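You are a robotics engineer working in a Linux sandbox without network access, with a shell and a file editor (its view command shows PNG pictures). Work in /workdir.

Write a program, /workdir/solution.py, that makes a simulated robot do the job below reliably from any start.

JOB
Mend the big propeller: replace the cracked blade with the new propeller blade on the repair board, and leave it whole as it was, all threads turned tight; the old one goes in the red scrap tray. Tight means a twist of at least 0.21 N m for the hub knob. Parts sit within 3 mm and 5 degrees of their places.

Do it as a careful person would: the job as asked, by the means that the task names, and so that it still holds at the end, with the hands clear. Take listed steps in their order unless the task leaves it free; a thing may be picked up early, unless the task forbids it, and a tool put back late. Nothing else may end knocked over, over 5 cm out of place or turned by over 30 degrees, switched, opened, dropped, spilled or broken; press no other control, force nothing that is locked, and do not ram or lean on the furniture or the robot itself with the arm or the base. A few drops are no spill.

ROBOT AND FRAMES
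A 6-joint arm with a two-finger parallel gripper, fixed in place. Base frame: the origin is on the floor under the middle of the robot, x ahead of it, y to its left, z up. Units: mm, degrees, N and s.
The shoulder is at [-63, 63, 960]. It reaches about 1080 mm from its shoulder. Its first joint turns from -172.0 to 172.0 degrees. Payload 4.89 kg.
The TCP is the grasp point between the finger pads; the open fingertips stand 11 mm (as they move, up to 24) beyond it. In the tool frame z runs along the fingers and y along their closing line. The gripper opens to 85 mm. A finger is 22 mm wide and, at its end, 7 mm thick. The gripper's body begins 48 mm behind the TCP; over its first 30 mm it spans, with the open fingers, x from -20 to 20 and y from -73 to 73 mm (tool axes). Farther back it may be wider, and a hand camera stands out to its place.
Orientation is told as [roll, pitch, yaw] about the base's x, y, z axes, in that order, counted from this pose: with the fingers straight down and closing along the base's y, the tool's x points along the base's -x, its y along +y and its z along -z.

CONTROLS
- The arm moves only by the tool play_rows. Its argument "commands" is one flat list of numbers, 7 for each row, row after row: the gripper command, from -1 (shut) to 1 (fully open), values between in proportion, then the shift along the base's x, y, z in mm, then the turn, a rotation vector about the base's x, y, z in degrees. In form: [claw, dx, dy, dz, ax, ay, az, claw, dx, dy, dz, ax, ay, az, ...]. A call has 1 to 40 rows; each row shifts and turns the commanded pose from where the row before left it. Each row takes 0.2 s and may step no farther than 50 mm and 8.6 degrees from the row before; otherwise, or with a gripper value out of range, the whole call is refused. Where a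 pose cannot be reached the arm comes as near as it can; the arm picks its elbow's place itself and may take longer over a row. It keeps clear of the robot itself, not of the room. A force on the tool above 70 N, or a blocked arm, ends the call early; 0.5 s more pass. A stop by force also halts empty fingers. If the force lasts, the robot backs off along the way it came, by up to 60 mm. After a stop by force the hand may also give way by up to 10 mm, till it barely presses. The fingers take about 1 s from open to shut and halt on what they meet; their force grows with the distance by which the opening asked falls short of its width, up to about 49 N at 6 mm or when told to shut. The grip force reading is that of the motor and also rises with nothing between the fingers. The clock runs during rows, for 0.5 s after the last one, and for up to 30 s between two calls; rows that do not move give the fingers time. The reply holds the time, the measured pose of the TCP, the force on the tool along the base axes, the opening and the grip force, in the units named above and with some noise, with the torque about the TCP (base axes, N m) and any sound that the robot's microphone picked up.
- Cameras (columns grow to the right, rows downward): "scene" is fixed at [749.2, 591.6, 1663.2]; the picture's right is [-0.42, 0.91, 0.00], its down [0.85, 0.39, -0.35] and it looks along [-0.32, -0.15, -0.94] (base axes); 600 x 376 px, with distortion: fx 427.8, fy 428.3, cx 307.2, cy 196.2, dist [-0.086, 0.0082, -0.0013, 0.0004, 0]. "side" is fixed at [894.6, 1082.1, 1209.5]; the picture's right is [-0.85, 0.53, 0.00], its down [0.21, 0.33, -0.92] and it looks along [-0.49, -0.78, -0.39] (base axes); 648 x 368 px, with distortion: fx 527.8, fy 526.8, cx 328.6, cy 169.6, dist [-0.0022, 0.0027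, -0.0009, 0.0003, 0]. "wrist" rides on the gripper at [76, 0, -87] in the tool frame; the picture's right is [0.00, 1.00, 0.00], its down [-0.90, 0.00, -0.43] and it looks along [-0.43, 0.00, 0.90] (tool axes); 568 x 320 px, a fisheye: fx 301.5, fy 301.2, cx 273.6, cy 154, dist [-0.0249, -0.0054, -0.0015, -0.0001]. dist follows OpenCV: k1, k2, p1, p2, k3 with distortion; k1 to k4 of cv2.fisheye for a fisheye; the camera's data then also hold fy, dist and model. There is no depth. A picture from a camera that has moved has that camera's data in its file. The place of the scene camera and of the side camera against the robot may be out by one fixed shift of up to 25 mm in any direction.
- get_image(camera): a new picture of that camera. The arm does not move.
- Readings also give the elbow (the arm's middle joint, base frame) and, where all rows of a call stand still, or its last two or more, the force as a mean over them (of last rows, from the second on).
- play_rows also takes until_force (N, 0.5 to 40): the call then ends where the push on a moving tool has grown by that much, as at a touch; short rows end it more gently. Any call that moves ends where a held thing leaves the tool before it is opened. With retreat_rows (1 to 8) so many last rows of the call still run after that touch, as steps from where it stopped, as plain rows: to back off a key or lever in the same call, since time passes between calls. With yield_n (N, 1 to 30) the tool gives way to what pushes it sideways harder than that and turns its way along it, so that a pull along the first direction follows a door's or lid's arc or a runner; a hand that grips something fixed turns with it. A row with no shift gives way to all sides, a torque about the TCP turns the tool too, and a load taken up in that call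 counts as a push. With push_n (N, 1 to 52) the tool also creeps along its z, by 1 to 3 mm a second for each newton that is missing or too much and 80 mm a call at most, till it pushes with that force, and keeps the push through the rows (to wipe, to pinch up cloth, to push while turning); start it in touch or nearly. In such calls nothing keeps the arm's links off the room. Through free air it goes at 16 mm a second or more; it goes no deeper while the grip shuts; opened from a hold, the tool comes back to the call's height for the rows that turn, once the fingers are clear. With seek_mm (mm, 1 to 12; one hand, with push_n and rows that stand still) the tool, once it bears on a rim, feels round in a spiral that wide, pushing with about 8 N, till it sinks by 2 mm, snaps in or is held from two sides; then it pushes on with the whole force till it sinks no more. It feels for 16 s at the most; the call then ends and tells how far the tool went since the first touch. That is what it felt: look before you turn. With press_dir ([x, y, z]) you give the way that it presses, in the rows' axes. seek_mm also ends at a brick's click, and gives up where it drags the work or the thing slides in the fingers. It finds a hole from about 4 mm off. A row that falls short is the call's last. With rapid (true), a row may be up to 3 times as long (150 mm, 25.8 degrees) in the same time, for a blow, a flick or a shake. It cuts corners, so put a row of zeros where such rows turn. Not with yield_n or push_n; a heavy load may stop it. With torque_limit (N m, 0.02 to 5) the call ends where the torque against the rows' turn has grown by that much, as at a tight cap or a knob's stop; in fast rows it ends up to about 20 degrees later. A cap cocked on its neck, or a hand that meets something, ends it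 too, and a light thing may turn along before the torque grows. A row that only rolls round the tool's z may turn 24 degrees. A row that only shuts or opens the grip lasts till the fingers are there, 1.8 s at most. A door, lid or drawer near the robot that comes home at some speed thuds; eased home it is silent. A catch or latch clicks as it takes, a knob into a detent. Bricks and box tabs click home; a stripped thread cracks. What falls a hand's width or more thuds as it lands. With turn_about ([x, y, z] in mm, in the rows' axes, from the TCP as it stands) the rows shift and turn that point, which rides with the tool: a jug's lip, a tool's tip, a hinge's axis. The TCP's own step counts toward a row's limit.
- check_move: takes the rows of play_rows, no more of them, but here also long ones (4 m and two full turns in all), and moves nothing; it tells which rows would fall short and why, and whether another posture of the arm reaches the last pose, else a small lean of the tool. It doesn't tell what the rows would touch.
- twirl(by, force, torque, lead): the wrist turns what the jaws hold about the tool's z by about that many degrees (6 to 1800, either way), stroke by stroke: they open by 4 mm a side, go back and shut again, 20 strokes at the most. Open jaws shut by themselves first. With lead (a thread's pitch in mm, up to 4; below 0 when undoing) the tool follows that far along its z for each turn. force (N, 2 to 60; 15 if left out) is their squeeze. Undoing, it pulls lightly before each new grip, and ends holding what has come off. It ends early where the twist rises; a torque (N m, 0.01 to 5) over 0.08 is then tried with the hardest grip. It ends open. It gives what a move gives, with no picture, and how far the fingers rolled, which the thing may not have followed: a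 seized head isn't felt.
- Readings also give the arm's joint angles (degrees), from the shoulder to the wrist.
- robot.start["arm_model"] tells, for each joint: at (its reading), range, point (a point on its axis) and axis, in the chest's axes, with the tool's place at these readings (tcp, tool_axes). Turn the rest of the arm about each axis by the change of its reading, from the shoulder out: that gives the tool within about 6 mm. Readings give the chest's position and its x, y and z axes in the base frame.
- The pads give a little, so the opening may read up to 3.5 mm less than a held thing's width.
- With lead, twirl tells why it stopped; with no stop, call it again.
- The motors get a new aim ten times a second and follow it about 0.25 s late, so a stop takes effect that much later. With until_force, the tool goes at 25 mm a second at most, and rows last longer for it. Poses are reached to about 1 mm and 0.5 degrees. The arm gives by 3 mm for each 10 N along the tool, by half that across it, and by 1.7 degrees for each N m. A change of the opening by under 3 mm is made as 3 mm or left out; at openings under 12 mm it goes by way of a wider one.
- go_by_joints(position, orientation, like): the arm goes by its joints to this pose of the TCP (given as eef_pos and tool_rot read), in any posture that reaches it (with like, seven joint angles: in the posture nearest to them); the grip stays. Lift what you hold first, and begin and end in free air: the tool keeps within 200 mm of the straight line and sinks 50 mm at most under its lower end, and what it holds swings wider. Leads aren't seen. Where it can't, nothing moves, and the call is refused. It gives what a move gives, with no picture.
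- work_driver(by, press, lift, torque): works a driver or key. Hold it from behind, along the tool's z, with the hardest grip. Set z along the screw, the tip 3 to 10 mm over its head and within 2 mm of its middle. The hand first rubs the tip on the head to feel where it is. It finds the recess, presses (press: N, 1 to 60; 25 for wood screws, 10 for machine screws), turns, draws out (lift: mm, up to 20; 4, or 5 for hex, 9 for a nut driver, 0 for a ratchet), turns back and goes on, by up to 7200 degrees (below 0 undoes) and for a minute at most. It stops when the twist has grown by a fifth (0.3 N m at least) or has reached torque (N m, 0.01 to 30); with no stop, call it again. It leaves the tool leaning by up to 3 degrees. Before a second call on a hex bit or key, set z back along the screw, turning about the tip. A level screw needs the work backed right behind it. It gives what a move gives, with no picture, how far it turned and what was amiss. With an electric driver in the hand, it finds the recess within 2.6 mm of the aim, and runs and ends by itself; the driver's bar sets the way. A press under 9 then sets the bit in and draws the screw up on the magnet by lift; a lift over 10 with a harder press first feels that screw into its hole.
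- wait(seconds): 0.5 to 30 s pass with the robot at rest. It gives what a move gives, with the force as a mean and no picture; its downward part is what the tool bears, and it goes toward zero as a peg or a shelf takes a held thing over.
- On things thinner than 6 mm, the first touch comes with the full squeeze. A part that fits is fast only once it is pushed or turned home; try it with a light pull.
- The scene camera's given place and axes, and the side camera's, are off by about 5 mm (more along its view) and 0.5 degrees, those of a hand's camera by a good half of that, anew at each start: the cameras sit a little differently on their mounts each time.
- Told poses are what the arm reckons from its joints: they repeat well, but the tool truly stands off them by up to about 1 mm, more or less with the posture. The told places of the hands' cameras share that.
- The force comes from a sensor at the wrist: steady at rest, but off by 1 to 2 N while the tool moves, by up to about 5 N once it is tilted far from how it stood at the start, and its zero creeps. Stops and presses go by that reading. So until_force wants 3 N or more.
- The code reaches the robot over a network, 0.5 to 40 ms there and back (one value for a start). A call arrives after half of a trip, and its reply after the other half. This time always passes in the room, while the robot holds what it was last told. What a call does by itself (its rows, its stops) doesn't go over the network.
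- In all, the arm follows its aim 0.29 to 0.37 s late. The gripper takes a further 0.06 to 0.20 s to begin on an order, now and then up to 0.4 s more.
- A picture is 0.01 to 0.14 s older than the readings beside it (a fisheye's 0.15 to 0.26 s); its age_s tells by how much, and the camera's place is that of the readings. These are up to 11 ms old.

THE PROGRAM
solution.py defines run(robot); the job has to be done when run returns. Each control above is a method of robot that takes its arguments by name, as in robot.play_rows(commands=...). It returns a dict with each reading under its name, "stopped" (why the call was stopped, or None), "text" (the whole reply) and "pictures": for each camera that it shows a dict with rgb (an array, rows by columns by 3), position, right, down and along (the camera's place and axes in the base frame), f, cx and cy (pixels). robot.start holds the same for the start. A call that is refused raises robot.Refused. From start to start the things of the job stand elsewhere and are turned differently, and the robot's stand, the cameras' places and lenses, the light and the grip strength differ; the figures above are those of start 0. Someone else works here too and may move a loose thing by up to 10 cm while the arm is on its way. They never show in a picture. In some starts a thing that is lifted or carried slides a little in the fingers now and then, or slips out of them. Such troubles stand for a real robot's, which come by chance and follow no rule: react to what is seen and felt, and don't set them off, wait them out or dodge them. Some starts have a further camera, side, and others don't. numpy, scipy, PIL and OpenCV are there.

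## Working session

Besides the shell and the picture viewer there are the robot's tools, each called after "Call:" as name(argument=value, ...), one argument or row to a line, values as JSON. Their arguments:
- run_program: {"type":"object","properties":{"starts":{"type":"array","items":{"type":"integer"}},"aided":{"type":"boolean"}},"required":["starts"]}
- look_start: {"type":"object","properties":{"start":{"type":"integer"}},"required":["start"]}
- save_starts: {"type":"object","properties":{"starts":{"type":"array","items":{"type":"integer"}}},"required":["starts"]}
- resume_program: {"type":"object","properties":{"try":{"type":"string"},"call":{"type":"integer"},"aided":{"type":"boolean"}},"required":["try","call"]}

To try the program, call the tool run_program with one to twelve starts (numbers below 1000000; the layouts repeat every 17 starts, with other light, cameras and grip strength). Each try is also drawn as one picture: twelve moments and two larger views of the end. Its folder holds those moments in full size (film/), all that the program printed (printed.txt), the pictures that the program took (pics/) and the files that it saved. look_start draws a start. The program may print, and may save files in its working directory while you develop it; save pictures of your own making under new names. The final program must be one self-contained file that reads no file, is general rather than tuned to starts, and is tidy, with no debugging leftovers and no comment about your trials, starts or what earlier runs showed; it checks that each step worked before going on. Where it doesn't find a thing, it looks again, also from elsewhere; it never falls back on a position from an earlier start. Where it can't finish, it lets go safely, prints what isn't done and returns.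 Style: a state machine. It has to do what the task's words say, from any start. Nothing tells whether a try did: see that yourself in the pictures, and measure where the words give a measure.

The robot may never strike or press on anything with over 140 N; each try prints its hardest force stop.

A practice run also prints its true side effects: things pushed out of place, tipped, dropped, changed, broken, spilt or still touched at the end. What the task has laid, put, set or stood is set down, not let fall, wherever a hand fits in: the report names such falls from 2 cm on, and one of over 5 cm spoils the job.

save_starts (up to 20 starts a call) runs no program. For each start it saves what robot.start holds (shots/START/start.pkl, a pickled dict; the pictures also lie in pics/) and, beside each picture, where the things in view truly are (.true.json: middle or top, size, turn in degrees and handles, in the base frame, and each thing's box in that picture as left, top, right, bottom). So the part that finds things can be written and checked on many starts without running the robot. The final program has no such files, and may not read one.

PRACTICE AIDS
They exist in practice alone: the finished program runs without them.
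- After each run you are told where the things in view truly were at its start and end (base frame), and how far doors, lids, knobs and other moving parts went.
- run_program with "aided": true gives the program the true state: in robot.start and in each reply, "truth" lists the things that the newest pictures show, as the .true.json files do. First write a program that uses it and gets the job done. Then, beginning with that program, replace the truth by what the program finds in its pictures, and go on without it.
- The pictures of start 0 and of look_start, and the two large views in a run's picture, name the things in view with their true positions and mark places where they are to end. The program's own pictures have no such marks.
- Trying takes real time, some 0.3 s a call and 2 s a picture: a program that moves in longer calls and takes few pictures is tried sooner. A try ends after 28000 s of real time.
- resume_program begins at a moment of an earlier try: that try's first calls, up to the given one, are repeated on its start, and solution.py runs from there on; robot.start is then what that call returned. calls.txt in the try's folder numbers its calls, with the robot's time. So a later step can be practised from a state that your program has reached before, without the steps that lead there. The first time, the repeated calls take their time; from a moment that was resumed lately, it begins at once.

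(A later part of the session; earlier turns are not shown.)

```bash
        height = self.hub.p[2] + TRAVEL_Z
        if self.arm.aim.p[2] < height - 1:
            if self.arm.aim.tilt > 8:
                self.arm.move(self.arm.aim.moved(z=30), 10)
            self.arm.move(self.arm.aim.at_height(max(height, self.arm.aim.p[2])), 20)

    def travel(self, goal, gap=None, lower=False):
        """Go clear over everything to above goal, or with lower to goal itself."""
        self.rise()
        height = max(goal.p[2], self.hub.p[2] + TRAVEL_Z)
        if gap is not None:
            self.arm.open(gap)
        if self.arm.aim.p[2] > height + 150:
            self.arm.move(goal.at_height(height + 100))
        self.arm.move(goal.at_height(height), 20 if self.held else 40)
        if lower and goal.p[2] < height:
            self.arm.move(goal, 20)

    @staticmethod
    def tip_height(shape):
        """How far a part's origin lies above the fingertips in a plain grip."""
        return shape.under - (2.0 if shape is KNOB else TIP_MARGIN)

    def over_knob(self, yaw, rise):
        height = SEATS["knob"].p[2] + rise - self.tip_height(KNOB) + finger_reach(KNOB.width)
        return level(self.hub.p + height * UP, yaw)

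    def centre_on_hub(self):
        lowest = self.over_knob(0, 0).p[2]
        self.arm.move(level([*self.hub.p[:2], max(self.arm.aim.p[2], lowest)], self.arm.aim.yaw))

    def hand_for(self, goal):
        return goal @ self.grip.inverse()

    # ------------------------------------------------------------ handling parts

    def grips(self, name):
        """Ways to hold a part, the plainest first: (its pose in the hand, its width)."""
        shape, ways = SHAPES[name], []
        spins = {KNOB: range(-180, 180, 15), YOKE: (0, 180, 90, -90), BLADE: (0, 180)}[shape]
        shifts = {KNOB: (0,), YOKE: (0, 15, -15, 28, -28), BLADE: (0, -8)}[shape]
        for spin, shift, pitch, lift in product(spins, shifts, (0, 15, -15, 30, -30, 45, 55), (0, 1.5, 3)):
            by_ends = shape is YOKE and abs(spin) == 90
            if by_ends and shift:
                continue
            width, slant = (82 if by_ends else shape.width), np.radians(abs(pitch))
            depth = (self.tip_height(shape) - lift - 11 * np.sin(slant)) / np.cos(slant)
            hand = Pose([shift, 0, 0]).moved(yaw=spin).moved(pitch=pitch).moved(z=finger_reach(width) - depth)
            cost = abs(spin) / 30 + abs(shift) / 3 + abs(pitch) / 2 + 3 * lift + 40 * by_ends
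            ways.append((cost, hand.inverse(), width))
        return [way[1:] for way in sorted(ways, key=lambda way: way[0])]

    def plan_grip(self, name):
        """A grip for which the hand has room: (the part's pose in the hand, width, opening)."""
        pose, blocks = self.places[name], self.blocks(but=name)
        floor = min(self.board, pose.out(np.vstack(SHAPES[name].solids))[:, 2].min())
        for slack, room in ((16, 0.6), (8, 0.6), (5, -1.5)):
            shells = {}
            for grip, width in self.grips(name):
                hand, gap = pose @ grip.inverse(), min(width + slack, 85)
                roll, pitch, _ = hand.angles
                if abs(roll) > 40 or not -32 < pitch < 62 or not self.arm.can_turn_to(hand):
                    continue
                if width not in shells:
                    shells[width] = hand_points(width + 1, gap)
                points = np.vstack([hand.moved(z=back).out(shells[width]) for back in (0, 12, 25)])
                if points[:, 2].min() > floor + min(room, 0.3) and distance_to(blocks, points) > room:
                    return grip, width, gap
        raise Setback(f"there is no room for the fingers round the {name}")

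    def pick(self, name):
        """Grip a part where it was seen and lift it free."""
        shape = SHAPES[name]
        if self.places[name].tilt < (10 if shape is KNOB else 3):
            self.places[name] = level(self.places[name].p, self.places[name].yaw)
        grip, width, gap = self.plan_grip(name)
        hand = self.places[name] @ grip.inverse()
        self.travel(hand.moved(z=25), gap, lower=True)
        if not self.seated(name, 0.1, 0.1):
            view = self.arm.look(self.mount)
            score, pose, _ = adjust([view], shape.edges, self.places[name], [2, 2, 0, 0, 0, 0 if shape is KNOB else 2])
            if score < 0.45:
                raise Setback(f"the {name} is no longer where it was")
            self.places[name] = pose
            hand = pose @ grip.inverse()
            self.arm.move(hand.moved(z=14), 10)
        if self.arm.move(hand, 3, touch=6) and np.linalg.norm(self.arm.pose.p - hand.p) > 2.5:
            raise Setback(f"the fingers did not get round the {name}")
        if not self.arm.grip(width):
            raise Setback(f"the fingers did not close on the {name}")
        grip = self.arm.pose.inverse() @ self.places[name]
        if self.arm.move(Pose(self.arm.aim.p + 18 * self.lift_way(hand), self.arm.aim.R), 4, touch=15):
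            self.arm.open(gap)
            raise Setback(f"the {name} is caught")
        self.take_over(name, self.squared(grip, width))
        self.measure_grip()

    @staticmethod
    def lift_way(hand):
        return hand.R[:, 2] if hand.tilt > 8 else UP

    @staticmethod
    def squared(grip, width):
        """A part's pose in the hand once the pads have centred it and laid it flat against them."""
        across = grip.R[:, np.argmax(np.abs(grip.R[1]))]
        swing = np.degrees(np.cross(across * np.sign(across[1]), [0, 1, 0]))
        return Pose(grip.p * [1, 0, 1], (turn(swing) if width != KNOB.width else np.eye(3)) @ grip.R)

    def take_over(self, name, grip):
        self.held, self.grip = name, grip
        self.places.pop(name, None)

    def plain_grip(self, slant=6):
        """Whether the part is held from above, near its middle and across its width."""
        turned = self.grip.tilt if self.held == "knob" else self.grip.rotation
        return turned < slant and abs(self.grip.p[0]) < 6

    def fetch(self, name):
        """Pick a part up for fitting. One that could only be gripped askew is laid down flat first."""
        self.pick(name)
        if self.plain_grip():
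            return True
        self.lay_aside()
        return False

    def clear_height(self, start, end, margin):
        """The height of the hand at which it and its load pass over all between two poses."""
        load = np.vstack([self.grip.out(SHAPES[self.held].shell), box_points(([-11, -22, -24], [11, 22, -23]), 8)])
        steps = int(np.linalg.norm(end.p - start.p) / 8 + (start.inverse() @ end).rotation / 4) + 2
        points = np.vstack([between(start, end, share).at_height(0).out(load) for share in np.linspace(0, 1, steps)])
        height = self.board - points[:, 2].min()
        for frame, low, high in self.blocks():
            corners = frame.out(list(product(*zip(low, high))))
            flat = level(frame.p, frame.yaw)
            outer, local = flat.into(corners)[:, :2], flat.into(points)[:, :2]
            over = ((local > outer.min(0) - 6) & (local < outer.max(0) + 6)).all(1)
            if over.any():
                height = max(height, corners[:, 2].max() - points[over, 2].min())
        return height + margin

    def carry(self, goal, above=12):
        """Bring the held part to above goal: no higher than needed, and over the stand only last."""
        end = self.hand_for(goal)
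        margin = 16 if SHAPES[self.held] is BLADE else 10
        beside = [self.hub.into(pose.p) for pose in (self.arm.aim, end)]
        legs = [end]
        if (abs(beside[0][1]) < 35) != (abs(beside[1][1]) < 35):
            x = min(beside, key=lambda p: abs(p[1]))[0]
            legs.insert(0, Pose(self.hub.out([x, 58 * self.front, 0]), (self.arm.aim if abs(beside[0][1]) < 35 else end).R))
        for leg in legs:
            height = self.clear_height(self.arm.aim, leg, margin)
            if (self.arm.aim.inverse() @ leg).rotation > 100:
                height = max(height, self.hub.p[2] + TRAVEL_Z) if margin > 10 else height + 5
            if leg is end:
                height = max(height, end.p[2] + above)
            if abs(height - self.arm.aim.p[2]) > 2:
                self.arm.move(self.arm.aim.at_height(height), 10)
            self.arm.move(leg.at_height(height), 15)

    def set_down(self, goal):
        """Lower the part to goal and let go once it rests there. Tells whether it did."""
        self.measure_grip()
        hand = self.hand_for(goal)
        touched = self.arm.move(hand.raised(-16), 2, touch=4)
        if touched and self.arm.pose.p[2] > hand.p[2] + 9:
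            self.arm.move(self.arm.aim.raised(15), 5)
            return False
        self.let_go(self.arm.pose @ self.grip)
        return True

    def let_go(self, place):
        self.places[self.held], self.held = place, None
        self.arm.open(self.arm.gap + 10)
        self.rise()

    def free_spot(self, name):
        """The nearest pose on bare board that leaves room round the part."""
        shape, blocks = SHAPES[name], self.blocks()
        low, high = shape.shell.min(0), shape.shell.max(0)
        patch = grid(np.arange(low[0] - 10, high[0] + 11, 6), np.arange(-24, 25, 6), -shape.rest)
        sights = [(view, view.open) for view in self.overviews]
        spots = []
        for x, y in product(range(-270, 271, 15), range(55, 161, 10)):
            pose = self.hub.moved(x, y * self.front, BOARD_Z + shape.rest)
            points = pose.out(patch)
            bare = min([np.mean(view.colours[(*view.index(points), WOOD)] > 0.5) for view, _ in sights] or [1])
            room = min(distance_to(blocks, points + 4 * UP), 16)
            spots.append((np.linalg.norm((pose.p - self.arm.pose.p)[:2]) - 12 * room - 600 * bare, pose))
        return min(spots, key=lambda spot: spot[0])[1]

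    def lay_aside(self):
        for _ in range(3):
            goal = self.free_spot(self.held)
            self.carry(goal)
            if self.set_down(goal):
                return
            self.fixed.append((goal, [-30, -30, -8], [30, 30, 20]))
        raise Setback("there is no free place on the board")

    def park(self, name):
        """Tell whether the part lies out of the way; if not, lay it aside."""
        pose = self.locate(name)
        if pose.p[2] < self.board + 20 and abs(self.hub.into(pose.p)[1]) > 45:
            return True
        self.pick(name)
        self.lay_aside()
        return False

    def insert(self, depth):
        """Lower the held part over the pins, feeling round for them if it lands on their tops."""
        name = self.held
        seat = self.seat(name)
        self.carry(seat, depth + 6)
        self.measure_grip()
        offsets = [(0, 0), (1, 0), (-1, 0), (0, 1), (0, -1), (1, 1), (-1, -1), (1, -1), (-1, 1), (2, 0), (-2, 0),
                   (0, 2), (0, -2), (3, 0), (-3, 0)]
        for x, y in offsets:
            hand = self.hand_for(seat.moved(1.1 * x, 1.1 * y))
            self.arm.move(hand.raised(depth + 4), 5)
            touched = self.arm.move(hand.raised(-5), 1.5, touch=6)
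            height = self.arm.pose.p[2] - hand.p[2]
            if touched and 2 < height < depth - 2.5:
                self.arm.move(hand.raised(-3), 1, touch=12)
                height = self.arm.pose.p[2] - hand.p[2]
            if height < 3:
                self.let_go(seat.raised(0.2))
                return
            self.arm.move(self.arm.aim.at_height(hand.p[2] + max(depth, height) + 4), 5)
            if (x, y) in ((0, 0), (0, -1)):
                self.measure_grip()
        raise Setback(f"the {name} did not go onto the pins")


def run(robot):
    Mender(robot).run()
E
cat > dev.py <<'E'


# ================= dev hooks
import builtins as _b, pickle as _pk, time as _tm, traceback as _tb
_LOG=open('log.txt','w'); _M=[None]; _N=[0]
def _L(*a):
    m=_M[0]; _LOG.write('%6.1f #%d '%(m.arm.reply['t'],_N[0])+' '.join(str(x) for x in a)+'\n'); _LOG.flush()
def print(*a): _L('PRINT',*a); _b.print(*[str(x)[:70] for x in a])
def _P(p): return '[%.1f %.1f %.1f|%.1f %.1f %.1f]'%(*p.p,*p.angles)
Pose.__repr__=_P
class _Rob:
    def __init__(s,r): s.r=r; s.start=r.start; s.Refused=r.Refused; s.k=0; s.truth={}
    def __getattr__(s,n):
        f=getattr(s.r,n)
        def g(**k):
            r=f(**k); _N[0]+=1
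            if n=='twirl': t=r['text']; _L('twirl',k['by'],t[t.index('fingers rolled'):].replace('\n',' '),r['eef_pos'],r['finger_gap'])
            elif r.get('stopped') and 'as much as' not in r['stopped']: _L('STOP',r['stopped'][:90],r['eef_pos'])
            for key in r:
                if 'sound' in key or 'hear' in key: _L('SOUND',r[key])
            if n=='get_image':
                m=_M[0]; t=r.get('truth'); t=(t['things'] if isinstance(t,dict) else t) or []
                s.truth=[x for x in t if x['name'] in('hub knob','hub yoke','cracked blade','propeller blade','red scrap tray')]
                _pk.dump({'pic':r['pictures'][k['camera']],'eef':m.arm.reply['eef_pos'],'rot':m.arm.reply['tool_rot'],'gap':m.arm.gap,'truth':s.truth,'mount':m.mount,'hub':m.hub and (m.hub.p,m.hub.R),'places':{a:(b.p,b.R) for a,b in m.places.items()},'held':m.held,'grip':m.grip and (m.grip.p,m.grip.R)},open('i%03d.pkl'%_N[0],'wb'))
            return r
        return g
_TN={'knob':'hub knob','yoke':'hub yoke','cracked blade':'cracked blade','new blade':'propeller blade','tray':'red scrap tray'}
def _err(name,pose):
    c=pose.out([72.5,0,0] if 'blade' in name else [0,0,13] if name=='tray' else [0,0,-.3])
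    t=[x for x in _M[0].robot.truth if x['name']==_TN[name]]
    if not t: return ''
    x=min(t,key=lambda x:np.linalg.norm(c-x['centre']))
    return 'err %s yaw %.0f tilt %s'%(np.round(c-x['centre'],1),x['yaw'],x['tilt'])
_S=[]
def _wrapf(name,after):
    f=globals()[name]
    def g(*a,**k): r=f(*a,**k); after(a,r); return r
    globals()[name]=g
_wrapf('adjust',lambda a,r:_S.append(round(r[0],2)))
_wrapf('spot',lambda a,r:_L('  spot',[(round(s,2),p) for s,p in r[:3]]))
def _wrap(cls,name,after=None,before=None):
    f=getattr(cls,name)
    def g(s,*a,**k):
        if before: before(s,*a)
        _S.clear(); r=f(s,*a,**k)
        if after: after(s,r,*a)
        return r
    setattr(cls,name,g)
for _n in 'survey unscrew_knob park_knob park_yoke scrap_blade fit_blade fit_yoke fit_knob tighten_knob check'.split():
    _wrap(Mender,_n,before=lambda s,_n=_n:_L('==',_n))
_wrap(Mender,'inspect',lambda s,r,n,g,*a:_L('  inspect',n,r,sorted(_S)[::-1][:3],s.places.get(n),_err(n,s.places[n]) if r else g))
_wrap(Mender,'fit_mount',lambda s,r,*a:_L('  mount',_S,np.round(s.mount,2),s.hub))
_wrap(Mender,'measure_hub',lambda s,r,*a:_L('  hub',r,_S,s.hub))
_wrap(Mender,'measure_grip',lambda s,r,*a:_L('  grip',s.held,_S,s.grip,_err(s.held,s.arm.pose@s.grip)))
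_wrap(Mender,'plan_grip',lambda s,r,*a:_L('  plan',a[0],r))
_wrap(Mender,'knob_top',lambda s,r,*a:_L('  top %.2f'%r))
_wrap(Mender,'let_go',before=lambda s,p:_L('  let go',s.held,p,'hand',s.arm.pose))
_wrap(Arm,'move',lambda s,r,g,*a:r and _L('    touch at',s.pose,'goal z %.1f'%g.p[2],s.reply['wrist_force']))
def run(robot):
    m=Mender(_Rob(robot)); _M[0]=m; t=_tm.process_time()
    try: m.run()
    except Exception: _L(_tb.format_exc()); raise
    _L('cpu %.0f'%(_tm.process_time()-t))
E
cat > mk.sh <<'E'
#!/bin/bash
cd /workdir; cat core.py dev.py "$@" > solution.py; python3 -m py_compile solution.py
E
chmod +x mk.sh; ./mk.sh
cat > t5.py <<'E'
from core import *
import pickle,json,time
for s in range(17):
    d=pickle.load(open(f'shots/{s}/start.pkl','rb')); t=json.load(open(f'shots/{s}/pics/000_scene.true.json'))['things']
    H=np.array([x for x in t if x['name']=='hub yoke'][0]['centre']); o=[]; t0=time.time()
    for c in('scene','side'):
        v=View(d['pictures'][c]); f=spot([(v,v.open)],PROPELLER,np.arange(600,1001,20),[4,4,10,0,0,2],count=3)
        o.append(' '.join('%.2f %s %.0f;'%(sc,np.round(p.p-H).astype(int),p.yaw) for sc,p in f[:2]))
    print(s,' || '.join(o),'%.1fs'%(time.time()-t0))
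E
python3 t5.py
```

```text
0 0.83 [ -2 -24  11] 135; 0.82 [ -4 -25   3] 135; || 0.71 [1 3 5] 133; 0.57 [ -68 -121  -97] 134; 0.1s
1 1.00 [ 5 -6 -8] 136; 1.00 [  3 -19  17] 136; || 0.62 [ 13 -17   7] 136; 0.59 [ 29 -40  21] 135; 0.1s
2 0.98 [20 -8 -3] 135; 0.97 [ 19  -7 -10] 135; || 0.51 [ 14 -16   9] 136; 0.48 [ -3  22 -19] 138; 0.1s
3 0.95 [  0 -16  -2] 134; 0.94 [ 11 -12 -37] 134; || 0.51 [-2  6 10] 135; 0.50 [102 -53 -45] 133; 0.1s
4 0.89 [ 10 -15  -1] 135; 0.87 [  3  -7 -22] 136; ||  0.1s
5 1.00 [-10  14  -8] 136; 1.00 [-12   9  12] 136; || 0.69 [ -7  42 -17] 139; 0.64 [-10 -10   6] 136; 0.1s
6 0.94 [  2 -18  -1] 135; 0.89 [ -1 -17 -23] 135; || 0.51 [-3 -2 10] 135; 0.41 [-38  29  26] 135; 0.1s
7 0.99 [-19  15  -6] 135; 0.96 [-27   3  17] 135; || 0.42 [-24  35 -17] 138; 0.42 [ 0 -5 10] 136; 0.1s
8 1.00 [-15  -1   8] 135; 1.00 [-18   1  15] 135; || 0.65 [-34  16 -12] 134; 0.64 [-5 -1  5] 134; 0.1s
9 0.98 [10 14  1] 136; 0.97 [12 10 17] 136; ||  0.1s
10 0.99 [ 25   0 -10] 135; 0.97 [ 17 -14  18] 135; || 0.21 [229 -84  42] 63; 0.09 [ 233 -303  103] 40; 0.1s
11 1.00 [-22   3  -6] 135; 1.00 [-22   3  -3] 135; || 0.12 [ 63 257 162] 118; 0.06 [13 40 46] 70; 0.1s
12 0.99 [-4  4 -4] 135; 0.99 [-4  3 -1] 135; || 0.52 [  2 -10   8] 136; 0.46 [-23  26 -11] 136; 0.1s
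13 1.00 [11 23 -8] 135; 1.00 [ 7 20  5] 135; ||  0.1s
14 1.00 [ 3 18  5] 135; 1.00 [-3  7 31] 135; || 0.86 [ 1 29  8] 135; 0.76 [-11   8  -8] 135; 0.1s
15 1.00 [-10 -14  10] 135; 1.00 [-12 -13  21] 135; || 0.86 [ -9 -12   4] 135; 0.86 [-14  18 -11] 135; 0.1s
16 1.00 [ -9 -11 -13] 135; 1.00 [-12 -12   4] 135; || 0.51 [-25   3 -11] 135; 0.50 [  6 -20   7] 135; 0.1s
```

```bash
cd /workdir && wc -l core.py dev.py && cat mk.sh && cat dev.py
```

```text
 1281 core.py
   63 dev.py
 1344 total
#!/bin/bash
cd /workdir; cat core.py dev.py "$@" > solution.py; python3 -m py_compile solution.py


# ================= dev hooks
import builtins as _b, pickle as _pk, time as _tm, traceback as _tb
_LOG=open('log.txt','w'); _M=[None]; _N=[0]
def _L(*a):
    m=_M[0]; _LOG.write('%6.1f #%d '%(m.arm.reply['t'],_N[0])+' '.join(str(x) for x in a)+'\n'); _LOG.flush()
def print(*a): _L('PRINT',*a); _b.print(*[str(x)[:70] for x in a])
def _P(p): return '[%.1f %.1f %.1f|%.1f %.1f %.1f]'%(*p.p,*p.angles)
Pose.__repr__=_P
class _Rob:
    def __init__(s,r): s.r=r; s.start=r.start; s.Refused=r.Refused; s.k=0; s.truth={}
    def __getattr__(s,n):
        f=getattr(s.r,n)
        def g(**k):
            r=f(**k); _N[0]+=1
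            if n=='twirl': t=r['text']; _L('twirl',k['by'],t[t.index('fingers rolled'):].replace('\n',' '),r['eef_pos'],r['finger_gap'])
            elif r.get('stopped') and 'as much as' not in r['stopped']: _L('STOP',r['stopped'][:90],r['eef_pos'])
            for key in r:
                if 'sound' in key or 'hear' in key: _L('SOUND',r[key])
            if n=='get_image':
                m=_M[0]; t=r.get('truth'); t=(t['things'] if isinstance(t,dict) else t) or []
                s.truth=[x for x in t if x['name'] in('hub knob','hub yoke','cracked blade','propeller blade','red scrap tray')]
                _pk.dump({'pic':r['pictures'][k['camera']],'eef':m.arm.reply['eef_pos'],'rot':m.arm.reply['tool_rot'],'gap':m.arm.gap,'truth':s.truth,'mount':m.mount,'hub':m.hub and (m.hub.p,m.hub.R),'places':{a:(b.p,b.R) for a,b in m.places.items()},'held':m.held,'grip':m.grip and (m.grip.p,m.grip.R)},open('i%03d.pkl'%_N[0],'wb'))
            return r
        return g
_TN={'knob':'hub knob','yoke':'hub yoke','cracked blade':'cracked blade','new blade':'propeller blade','tray':'red scrap tray'}
def _err(name,pose):
    c=pose.out([72.5,0,0] if 'blade' in name else [0,0,13] if name=='tray' else [0,0,-.3])
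    t=[x for x in _M[0].robot.truth if x['name']==_TN[name]]
    if not t: return ''
    x=min(t,key=lambda x:np.linalg.norm(c-x['centre']))
    return 'err %s yaw %.0f tilt %s'%(np.round(c-x['centre'],1),x['yaw'],x['tilt'])
_S=[]
def _wrapf(name,after):
    f=globals()[name]
    def g(*a,**k): r=f(*a,**k); after(a,r); return r
    globals()[name]=g
_wrapf('adjust',lambda a,r:_S.append(round(r[0],2)))
_wrapf('spot',lambda a,r:_L('  spot',[(round(s,2),p) for s,p in r[:3]]))
def _wrap(cls,name,after=None,before=None):
    f=getattr(cls,name)
    def g(s,*a,**k):
        if before: before(s,*a)
        _S.clear(); r=f(s,*a,**k)
        if after: after(s,r,*a)
        return r
    setattr(cls,name,g)
for _n in 'survey unscrew_knob park_knob park_yoke scrap_blade fit_blade fit_yoke fit_knob tighten_knob check'.split():
    _wrap(Mender,_n,before=lambda s,_n=_n:_L('==',_n))
_wrap(Mender,'inspect',lambda s,r,n,g,*a:_L('  inspect',n,r,sorted(_S)[::-1][:3],s.places.get(n),_err(n,s.places[n]) if r else g))
_wrap(Mender,'fit_mount',lambda s,r,*a:_L('  mount',_S,np.round(s.mount,2),s.hub))
_wrap(Mender,'measure_hub',lambda s,r,*a:_L('  hub',r,_S,s.hub))
_wrap(Mender,'measure_grip',lambda s,r,*a:_L('  grip',s.held,_S,s.grip,_err(s.held,s.arm.pose@s.grip)))
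_wrap(Mender,'plan_grip',lambda s,r,*a:_L('  plan',a[0],r))
_wrap(Mender,'knob_top',lambda s,r,*a:_L('  top %.2f'%r))
_wrap(Mender,'let_go',before=lambda s,p:_L('  let go',s.held,p,'hand',s.arm.pose))
_wrap(Arm,'move',lambda s,r,g,*a:r and _L('    touch at',s.pose,'goal z %.1f'%g.p[2],s.reply['wrist_force']))
def run(robot):
    m=Mender(_Rob(robot)); _M[0]=m; t=_tm.process_time()
    try: m.run()
    except Exception: _L(_tb.format_exc()); raise
    _L('cpu %.0f'%(_tm.process_time()-t))
```

```bash
cd /workdir && sed -n 1,520p core.py
```

```text
"""Mend the big propeller.

A state machine undoes the hub knob, lays knob and yoke aside, puts the cracked blade in the
scrap tray, sets the new blade on the hub's pins, puts the yoke back and tightens the knob.
Things are found by their colours and then measured by fitting their shapes to picture edges.
Units are mm, degrees, N and N m.
"""
from itertools import product

import cv2
import numpy as np
from scipy.spatial.transform import Rotation

UP = np.array([0.0, 0.0, 1.0])


class Setback(Exception):
    """A step did not work out and has to be begun anew."""


# ---------------------------------------------------------------- geometry

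def turn(vector):
    return Rotation.from_rotvec(np.asarray(vector, float), degrees=True).as_matrix()


def euler(angles):
    return Rotation.from_euler("xyz", angles, degrees=True).as_matrix()


def wrap(angle):
    return (angle + 180.0) % 360.0 - 180.0


def ramp(x, zero, one):
    return np.clip((x - zero) / (one - zero), 0.0, 1.0)


class Pose:
    """A frame: its origin p and its axes, the columns of R."""

    def __init__(self, p, R=np.eye(3)):
        self.p, self.R = np.array(p, float), np.array(R, float)

    def __matmul__(self, other):
        return Pose(self.p + self.R @ other.p, self.R @ other.R)

    def inverse(self):
        return Pose(-self.R.T @ self.p, self.R.T)

    def out(self, points):
        return np.asarray(points, float) @ self.R.T + self.p

    def into(self, points):
        return (np.asarray(points, float) - self.p) @ self.R

    def moved(self, x=0, y=0, z=0, roll=0, pitch=0, yaw=0):
        """This frame, shifted along and turned about its own axes."""
        return self @ Pose([x, y, z], turn([roll, pitch, yaw]))

    def raised(self, height):
        return Pose(self.p + height * UP, self.R)

    def at_height(self, z):
        return self.raised(z - self.p[2])

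    @property
    def angles(self):
        return Rotation.from_matrix(self.R).as_euler("xyz", degrees=True)

    @property
    def yaw(self):
        return float(np.degrees(np.arctan2(self.R[1, 0], self.R[0, 0])))

    @property
    def tilt(self):
        return float(np.degrees(np.arccos(np.clip(self.R[2, 2], -1, 1))))

    @property
    def rotation(self):
        return float(np.degrees(Rotation.from_matrix(self.R).magnitude()))


def level(p, yaw):
    return Pose(p, turn([0, 0, yaw]))


def between(a, b, share):
    swing = Rotation.from_matrix(b.R @ a.R.T).as_rotvec(degrees=True)
    return Pose(a.p + (b.p - a.p) * share, turn(swing * share) @ a.R)


def box_points(box, spacing):
    """Points on the faces of a box (low corner, high corner)."""
    low, high = np.asarray(box, float)
    axes = [np.linspace(a, b, int(np.ceil((b - a) / spacing)) + 1) for a, b in zip(low, high)]
    grid = np.array(list(product(*axes)))
    return grid[(np.isclose(grid, low) | np.isclose(grid, high)).any(1)]


def distance_to(blocks, points):
    """The least signed distance of the points from blocks (frame, low corner, high corner)."""
    least = np.inf
    for frame, low, high in blocks:
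        local = frame.into(points)
        excess = np.maximum(np.subtract(low, local), np.subtract(local, high))
        outside = np.linalg.norm(np.maximum(excess, 0), axis=1)
        least = min(least, (outside + np.minimum(excess.max(1), 0)).min())
    return least


# ---------------------------------------------------------------- the hand
# The hand's frame lies at the TCP. With the fingers straight down its z is up, its y is the
# closing line and the camera sits towards its -x.

def finger_reach(gap):
    """How far the fingertips stand beyond the TCP."""
    return float(np.interp(gap, [0, 18, 28, 50, 70, 85], [23.6, 24.2, 23.4, 20.8, 16.0, 10.8]))


def finger_boxes(gap):
    tip, half = -finger_reach(gap), gap / 2
    left = [([-11, half, tip], [11, half + 7.5, tip + 38]),
            ([-12, half + 5, tip + 14], [12, half + 16, tip + 50]),
            ([-19, half + 2, tip + 36], [19, half + 30, 50])]
    right = [([lo[0], -hi[1], lo[2]], [hi[0], -lo[1], hi[2]]) for lo, hi in left]
    return left + right


HAND_BODY = np.vstack([box_points(box, 14) for box in (
    ([-22, -73, 48], [22, 73, 78]), ([-42, -48, 78], [42, 48, 200]),
    ([-100, -25, 72], [-42, 25, 115]))])


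def hand_points(*gaps):
    return np.vstack([HAND_BODY] + [box_points(b, 5) for gap in gaps for b in finger_boxes(gap)])


# ---------------------------------------------------------------- pictures

RED, BLUE, ORANGE, DARK, WOOD = range(5)


class View:
    """A picture with its camera. For the hand's camera, hand and gap tell where the fingers are."""

    def __init__(self, picture, mount=np.zeros(6), hand=None, gap=None):
        self.rgb = cv2.GaussianBlur(np.asarray(picture["rgb"], np.float32), (0, 0), 0.6)
        u, _, vt = np.linalg.svd(np.array([picture[k] for k in ("right", "down", "along")]).T)
        self.told = Pose(picture["position"], u @ vt)
        self.pose = self.told.moved(*mount)
        self.focus = np.array([picture["f"], picture.get("fy", picture["f"])], float)
        self.centre = np.array([picture["cx"], picture["cy"]], float)
        self.dist = np.array(picture.get("dist", np.zeros(5)), float)
        self.fisheye = picture.get("model") == "fisheye"
        self.hand = hand

        r, g, b = cv2.split(self.rgb)
        self.channels = {"blue": b - 0.5 * r, "red": r - g, "orange": r - 0.6 * g - 0.4 * b,
                         "dark": -r, "either": r, "hole": 80 * np.log((r + g + b) / 3 + 8)}
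        green, yellow, warm = g / (r + 5), (g - b) / (r + 5), (r - b) / (r + 30)
        blue = ramp((b - r) / (b + r + 20), 0.12, 0.28) * ramp(b / (g + 5), 1.0, 1.15)
        self.colours = np.dstack([
            ramp(green, 0.55, 0.42) * ramp(yellow, 0.2, 0.13) * ramp(r, 35, 60),
            blue,
            ramp(green, 0.66, 0.57) * ramp(yellow, 0.15, 0.24) * ramp(r, 70, 110),
            ramp(warm, 0.34, 0.22) * ramp(r, 200, 150) * (1 - blue),
            ramp(green, 0.66, 0.73) * ramp(warm, 0.15, 0.25)])

        self.open = np.zeros(r.shape, np.uint8)
        self.open[3:-3, 3:-3] = 1
        if hand is not None:
            for box in finger_boxes(gap):
                self.cover(self.open, hand.out(box_points(box, 12)), 1)

    def project(self, points, pose=None):
        local = (pose or self.pose).into(points)
        x, y, z = local[..., 0], local[..., 1], local[..., 2]
        k = self.dist
        if self.fisheye:
            radius = np.hypot(x, y) + 1e-9
            angle = np.minimum(np.arctan2(radius, z), 1.4)
            s = angle * angle
            scale = angle * (1 + s * (k[0] + s * (k[1] + s * (k[2] + s * k[3])))) / radius
            a, b = x * scale, y * scale
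        else:
            x, y = np.clip([x, y] / np.maximum(z, 1.0), -1.3, 1.3)
            s = x * x + y * y
            scale = 1 + s * (k[0] + s * (k[1] + s * k[4]))
            a = x * scale + 2 * k[2] * x * y + k[3] * (s + 2 * x * x)
            b = y * scale + 2 * k[3] * x * y + k[2] * (s + 2 * y * y)
        return np.stack([a, b], -1) * self.focus + self.centre

    def on_plane(self, pixels, z):
        """Where the pixels' rays meet the level plane at height z."""
        flat = ((np.asarray(pixels, float) - self.centre) / self.focus).reshape(-1, 1, 2)
        undistort = cv2.fisheye.undistortPoints if self.fisheye else cv2.undistortPoints
        rays = np.c_[undistort(flat, np.eye(3), self.dist)[:, 0], np.ones(len(flat))] @ self.pose.R.T
        return self.pose.p + rays * ((z - self.pose.p[2]) / np.minimum(rays[:, 2], -0.05))[:, None]

    def cover(self, mask, points, margin):
        """Clear from the mask what a convex solid hides."""
        hull = cv2.convexHull(np.round(self.project(points)).astype(np.int32))
        cv2.fillConvexPoly(mask, hull, 0)
        cv2.polylines(mask, [hull], True, 0, 2 * margin)

    def without(self, solids):
        mask = self.open.copy()
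        for points in solids:
            self.cover(mask, points, 2)
        return mask

    def index(self, points):
        pixels = np.round(self.project(points)).astype(int)
        height, width = self.open.shape
        return np.clip(pixels[..., 1], 0, height - 1), np.clip(pixels[..., 0], 0, width - 1)

    def sample(self, channel, pixels):
        pixels = pixels.astype(np.float32)
        return cv2.remap(self.channels[channel], pixels[..., 0], pixels[..., 1], cv2.INTER_CUBIC,
                         borderMode=cv2.BORDER_REPLICATE)


# ---------------------------------------------------------------- the shapes of the things

def slab(x0, x1, width, z0, z1, corner):
    arc = np.radians(np.linspace(0, 90, 5))
    return np.array([(x + sx * corner * np.cos(a), sy * (width / 2 - corner * (1 - np.sin(a))), z)
                     for x, sx in ((x0 + corner, -1), (x1 - corner, 1))
                     for sy in (-1, 1) for a in arc for z in (z0, z1)])


def circle(x, z, radius, count):
    a = (np.arange(count) + 0.5) * 2 * np.pi / count
    return np.c_[x + radius * np.cos(a), radius * np.sin(a), np.full(count, z)]


def blade_section(x, chord, thickness, twist, z):
    a = np.arange(16) * np.pi / 8
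    ellipse = np.c_[np.zeros(16), chord / 2 * np.cos(a), thickness / 2 * np.sin(a)]
    return Pose([x, 0, z], turn([twist, 0, 0])).out(ellipse)


def outline(solid, eye, spacing, keep=None):
    """Points and tangents along a convex solid's silhouette as seen from eye."""
    ahead = solid.mean(0) - eye
    ahead /= np.linalg.norm(ahead)
    right = np.cross(ahead, [0.31, 0.57, 0.76])
    rays = solid - eye
    flat = np.c_[rays @ right, rays @ np.cross(ahead, right)] / (rays @ ahead)[:, None]
    loop = solid[cv2.convexHull((1000 * flat).astype(np.float32), returnPoints=False).ravel()]
    sides = np.roll(loop, -1, 0) - loop
    lengths = np.linalg.norm(sides, axis=1) + 1e-9
    starts = np.r_[0, np.cumsum(lengths)]
    along = np.arange(spacing / 2, starts[-1], spacing)
    i = np.searchsorted(starts, along, "right") - 1
    tangents = sides[i] / lengths[i, None]
    points = loop[i] + tangents * (along - starts[i])[:, None]
    kept = slice(None) if keep is None else keep(*points.T)
    return points[kept], tangents[kept]


def holes(channel, places, half, eye):
    """The rims of through holes (x, radius) on that face of a plate which looks towards eye."""
    side, rims = np.sign(eye[2]), []
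    for x, radius in places:
        if abs(eye[2]) - half > 0.4 * np.linalg.norm(eye - [x, 0, 0]):
            points = circle(x, side * half, radius, 14)
            rims.append((channel, points, side * np.cross(UP, points - [x, 0, 0]) / radius))
    return rims


YOKE_SOLID = slab(-41, 41, 18, -4.5, 4.5, 3.7)
KNOB_SOLID = np.vstack([circle(0, z, r, 36) for r, z in ((13.56, -7.5), (13.73, 6.0), (12, 7.5))])
ROOT_SOLID = slab(-16, 16, 18, -4, 4, 1)
WING = [blade_section(*s) for s in (
    (16, 18.5, 7, 20, 0), (30, 27.6, 5.5, 24, 0), (51, 35.8, 4.5, 22, 0), (76, 33.8, 3.8, 18, -0.5),
    (106, 27.7, 3.2, 15, -2), (133.6, 20.5, 2.6, 13, -3.8), (149, 15.1, 2.3, 10, -4.3),
    (160.3, 5.7, 2, 10, -5.5))]
TRAY_SOLID = slab(-106.3, 106.3, 80, 0, 25, 4)

# The hub's frame lies in the middle of the seated yoke, with x towards the blade to be replaced.
BOARD_Z, PLATE_Z, PINS_Z, STUD_Z, KNOB_TOP_Z = -58.5, -12.5, 3.2, 10.5, 19.5
SEATS = {"knob": Pose([0, 0, 12]), "yoke": Pose([0, 0, 0]), "new blade": Pose([25, 0, -8.5]),
         "cracked blade": Pose([25, 0, -8.5]), "sound blade": level([-25, 0, -8.5], 180)}
STAND = [([-135, -25, BOARD_Z], [135, 25, -47]), ([-10, -10, BOARD_Z], [10, 10, -17]),
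         ([-40, -8.5, -17.5], [40, 8.5, PLATE_Z]), ([-34, -3, PLATE_Z], [34, 3, PINS_Z]),
         ([-3, -3, PLATE_Z], [3, 3, STUD_Z]), ([114, -17, BOARD_Z], [122, 17, -7]),
         ([-122, -17, BOARD_Z], [-114, 17, -7])]
BLADE_RESTS = [([-16, -9, -16], [16, 9, -4]), ([89, -21, -16], [97, 21, 2])]
TRAY_BOXES = [([-107, -40, 0], [107, 40, 4]), ([-107, -40, 0], [107, -37, 26]),
              ([-107, 37, 0], [107, 40, 26]), ([-107, -40, 0], [-104, 40, 26]),
              ([104, -40, 0], [107, 40, 26])]


def yoke_edges(eye):
    rim = outline(YOKE_SOLID, eye, 2, lambda x, y, z: (abs(x) < 37) | (z * np.sign(eye[2]) > 4))
    return [("blue", *rim)] + holes(
        "blue", ((-31, 2.85), (-17, 2.85), (0, 3.3), (17, 2.85), (31, 2.85)), 4.5, eye)


def knob_edges(eye):
    return [("red", *outline(KNOB_SOLID, eye, 1.5))]


def hub_edges(eye):
    """The yoke with the knob on it."""
    rim = outline(YOKE_SOLID, eye, 2, lambda x, y, z: (abs(x) > 22) & (z > 4))
    return ([("blue", *rim), ("red", *outline(KNOB_SOLID + SEATS["knob"].p, eye, 2))]
            + holes("blue", ((-31, 2.85), (31, 2.85)), 4.5, eye))


def plate_edges(end):
    """What shows of the hub's lower plate from above, between the sound blade and x = end."""
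    solid = slab(-9, end, 17, PLATE_Z - 0.1, PLATE_Z, 0.3)
    return lambda eye: [("blue", *outline(solid, eye, 1.5, lambda x, y, z: (x > -8) | (end < 10)))]


def root_edges(eye):
    return holes("hole", ((-8, 2.85), (6, 2.85)), 4, eye)


def blade_edges(eye):
    rim = outline(ROOT_SOLID, eye, 2, lambda x, y, z: (x < 13) & (z * np.sign(eye[2]) > 3.9))
    edges = [("either", *rim), ("orange", *outline(np.vstack(WING[5:]), eye, 1.5))]
    for a, b in zip(WING[:5], WING[1:6]):
        edges.append(("either", *outline(
            np.vstack([a, b]), eye, 2.5, lambda x, y, z: (x > a[0, 0] + 1) & (x < b[0, 0] - 1))))
    return edges + root_edges(eye)


def tray_edges(eye):
    return [("red", *outline(TRAY_SOLID, eye, 5))]


def grid(xs, ys, z):
    return np.array([(x, y, z) for x in xs for y in ys], float)


class Shape:
    """How a thing looks and how it is held.

    probes: (colour, weight, points); a weight below zero tells that the colour must not be there.
    anchors: points that a blob of the first probes' colour, about spot mm wide, may stand for.
    width: across the jaws. under, rest: how far the gripped underside and the lowest point lie
    below the origin.
    """

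    def __init__(self, solids, edges, probes, anchors, spot, yaws, width=0, under=0, rest=0):
        self.solids, self.edges = solids, edges
        self.anchors, self.spot, self.yaws = anchors, spot, yaws
        self.width, self.under, self.rest = width, under, rest
        self.points = np.vstack([p for _, _, p in probes])
        self.colours = np.concatenate([np.full(len(p), c) for c, _, p in probes])
        self.weights = np.concatenate([np.full(len(p), w / len(p)) for _, w, p in probes])
        self.weights /= np.abs(self.weights).sum()
        self.boxes = [(s.min(0), s.max(0)) for s in solids]
        self.shell = np.vstack([box_points(box, 8) for box in self.boxes])


KNOB = Shape([KNOB_SOLID], knob_edges,
             [(RED, 1, np.vstack([circle(0, 0, 4, 5), circle(0, 0, 9, 10)])),
              (RED, -1, circle(0, 0, 21, 16))],
             [[0, 0, 0]], 20, [0], 27, 7.5, 7.5)
YOKE = Shape([YOKE_SOLID], yoke_edges,
             [(BLUE, 2, grid((-38, -24, -9, 9, 24, 38), (-5, 0, 5), 1)),
              (BLUE, -1, np.vstack([grid(range(-40, 41, 16), (-16, 16), 0), grid((-48, 48), (-5, 5), 0)]))],
             [[-24, 0, 0], [0, 0, 0], [24, 0, 0]], 12, range(0, 180, 12), 18, 4.5, 4.5)
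BLADE = Shape([ROOT_SOLID, np.vstack(WING)], blade_edges,
              [(ORANGE, 1, np.vstack([grid((139, 146), (-5, 0, 5), -4), grid((155,), (0,), -5)])),
               (ORANGE, -0.3, np.vstack([grid((140, 155), (-16, 16), -4), grid((168,), (-5, 5), -5)])),
               (DARK, 2, np.vstack([grid((-12, 0, 12, 28, 128), (-6, 6), 0),
                                    grid((45, 65, 85, 110), (-10, 0, 10), 0)])),
               (DARK, -1, np.vstack([grid((-10, 10, 130), (-17, 17), 0), grid((-24,), (-5, 5), 0),
                                     grid((45, 70, 110), (-23, 23), 0)]))],
              [[145, 0, -4]], 14, range(0, 360, 6), 18, 4, 6)
TRAY = Shape([TRAY_SOLID], tray_edges,
             [(RED, 1, grid((-96, -65, -30, 30, 65, 96), (-31, 31), 15)),
              (RED, -1, np.vstack([grid(range(-90, 91, 36), (-54, 54), 12), grid((-121, 121), (-25, 0, 25), 12)]))],
             [[-55, 0, 15], [0, 0, 15], [55, 0, 15]], 55, range(0, 180, 8))
PROPELLER = Shape([YOKE_SOLID], hub_edges,
                  [(RED, 1, circle(0, 16, 7, 8)), (RED, -0.5, circle(0, 12, 26, 10)),
                   (BLUE, 1.5, grid((-37, -24, 24, 37), (-4, 4), 3)),
                   (DARK, 1, grid((-145, -120, -90, -60, 60, 90, 120, 145), (-5, 5), -9)),
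                   (ORANGE, 1, grid((-175, -165, 165, 175), (-3, 3), -13))],
                  [[0, 0, 15]], 20, range(0, 180, 5))
SHAPES = {"knob": KNOB, "yoke": YOKE, "new blade": BLADE, "cracked blade": BLADE,
          "sound blade": BLADE, "tray": TRAY}


# ---------------------------------------------------------------- finding things by colour

def likeness(sights, shape, origins, axes):
    """How well the colours fit the shape at each of many poses, from -1 to 1.

    sights: pairs of a view and the mask of its pixels that count.
    """
    points = origins[:, None] + shape.points @ axes.transpose(0, 2, 1)
    total = 0.0
    for view, mask in sights:
        rows, columns = view.index(points)
        total += ((2 * view.colours[rows, columns, shape.colours] - 1) * mask[rows, columns]) @ shape.weights
    return total / len(sights)


def polish(sights, shape, pose, spread):
    """The pose near the given one at which the colours fit best, and how well they do."""
    random, spread = np.random.default_rng(0), np.array(spread, float)
    pivot = shape.points.mean(0)
    for _ in range(9):
        steps = random.normal(size=(250, 6)) * spread
        axes = pose.R @ turn(steps[:, 3:])
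        scores = likeness(sights, shape, pose.out(pivot + steps[:, :3]) - axes @ pivot, axes)
        best = np.argsort(-scores)[:20]
        pose = pose.moved(*pivot).moved(*steps[best].mean(0)).moved(*-pivot)
        spread = 0.4 * spread + 0.6 * steps[best].std(0)
    return float(scores[best].mean()), pose


def blobs(view, mask, shape, z):
    """The pixels that lie best within patches of the shape's leading colour."""
    size = 2 * int(shape.spot * view.focus[0] / max(abs(view.pose.p[2] - z), 60) / 2.6) + 1
    patch = cv2.GaussianBlur(view.colours[..., shape.colours[0]] * mask, (0, 0), max(size / 3, 1))
    peaks = (patch >= cv2.dilate(patch, np.ones((size + 2, size + 2)))) & (patch > 0.3)
    rows, columns = np.nonzero(peaks)
    found = []
    for i in np.argsort(-patch[rows, columns]):
        pixel = np.array([columns[i], rows[i]], float)
        if len(found) < 60 and all(np.abs(pixel - other).max() > size for other in found):
            found.append(pixel)
    return np.array(found)


def spot(sights, shape, heights, spread, near=None, radius=np.inf, count=5):
    """Likely poses of the shape in the sights, the best first, each with its likeness."""
    seeds = [view.on_plane(pixels, z) for view, mask in sights
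             for pixels in [blobs(view, mask, shape, np.mean(heights))] if len(pixels) for z in heights]
    seeds = np.vstack(seeds + [np.zeros((0, 3))])
    if near is not None:
        seeds = seeds[np.linalg.norm(seeds[:, :2] - near[:2], axis=1) < radius]
    if not len(seeds):
        return []
    origins, axes, scores = [], [], []
    for yaw, anchor in product(shape.yaws, shape.anchors):
        R = turn([0, 0, yaw])
        origins.append(seeds - R @ anchor)
        axes.append(np.broadcast_to(R, (len(seeds), 3, 3)))
        scores.append(likeness(sights, shape, origins[-1], axes[-1]))
    origins, axes, scores = np.vstack(origins), np.vstack(axes), np.concatenate(scores)
    found = []
    while len(found) < count and scores.max() > 0:
        i = scores.argmax()
        found.append(polish(sights, shape, Pose(origins[i], axes[i]), spread))
        scores[np.linalg.norm(origins - origins[i], axis=1) < 25] = 0
    return sorted(found, key=lambda item: -item[0])


def crack_marks(view, pose):
    """The share of a blade's face that thin bright lines take up."""
    xs, ys = np.meshgrid(np.arange(40, 125, 0.7), np.arange(-9, 9.1, 0.7))
    face = view.sample("either", view.project(pose.out(np.dstack([xs, ys, 0.3 * ys + 1 - xs / 50]))))
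    ridges = cv2.morphologyEx(face, cv2.MORPH_TOPHAT, np.ones((9, 9), np.uint8))
    return float(np.mean(ridges > 35))


# ---------------------------------------------------------------- measuring things by their edges

def find_edges(view, pose, edges, span):
    """For the model's edge points: the nearby picture edge, its normal and a weight."""
    found = [(np.zeros((0, 3)), np.zeros((0, 2)), np.zeros((0, 2)), np.zeros(0))]
    for channel, points, tangents in edges(pose.into(view.pose.p)):
        seen = view.open[view.index(pose.out(points))] > 0
        if not seen.any():
            continue
        points, tangents = points[seen], tangents[seen]
        pixels = view.project(pose.out(points))
        along = view.project(pose.out(points + 0.1 * tangents)) - pixels
        along /= np.linalg.norm(along, axis=1)[:, None] + 1e-12
        normals = np.c_[along[:, 1], -along[:, 0]]
        steps = np.arange(-span - 1, span + 1.01, 0.5)
        line = pixels[:, None] + normals[:, None] * steps[:, None]
        profile = np.mean([view.sample(channel, line + k * along[:, None]) for k in (-0.8, 0, 0.8)], 0)
        slope = profile[:, :-2] - profile[:, 2:]
        if channel == "either":
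            slope = np.abs(slope)
        before, here, after, steps = slope[:, :-2], slope[:, 1:-1], slope[:, 2:], steps[2:-2]
        peak = (here >= before) & (here >= after)
        pick = np.argmax(np.where(peak, here * np.exp(-0.5 * (steps / span) ** 2), -1), 1)
        a, b, c, peak = (m[np.arange(len(pick)), pick] for m in (before, here, after, peak))
        offset = steps[pick] + 0.25 * np.clip((a - c) / np.minimum(a - 2 * b + c, -1e-6), -1, 1)
        found.append((points, pixels + normals * offset[:, None], normals, peak * ramp(b, 2, 10)))
    return [np.concatenate(column) for column in zip(*found)]


def adjust(views, edges, pose, spread, spans=(8, 5, 3, 2, 2), mount=None):
    """Fit a shape's pose to the views, and with mount given also the hand camera's mounting.

    spread: how far x, y, z, roll, pitch and yaw may be off. Returns the share of the model's
    edge points that a picture edge bears out, the pose and the mounting.
    """
    calibrate = mount is not None
    scale = np.r_[spread, [4, 4, 6, 0.4, 0.4, 0.4] if calibrate else []] + 1e-6
    x = np.r_[np.zeros(6), mount if calibrate else []] / scale

    def state(x):
        values = x * scale
        return pose.moved(*values[:6]), [v.told.moved(*values[6:]) if calibrate else v.pose for v in views]

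    def misses(x):
        thing, cameras = state(x)
        return np.concatenate([((view.project(thing.out(points), camera) - pixels) * normals).sum(1)
                               for view, camera, (points, pixels, normals, _) in zip(views, cameras, found)])

    for span in spans:
        thing, cameras = state(x)
        for view, camera in zip(views, cameras):
            view.pose = camera
        found = [find_edges(view, thing, edges, span) for view in views]
        strength = np.concatenate([item[3] for item in found])
        if len(strength) < 12:
```

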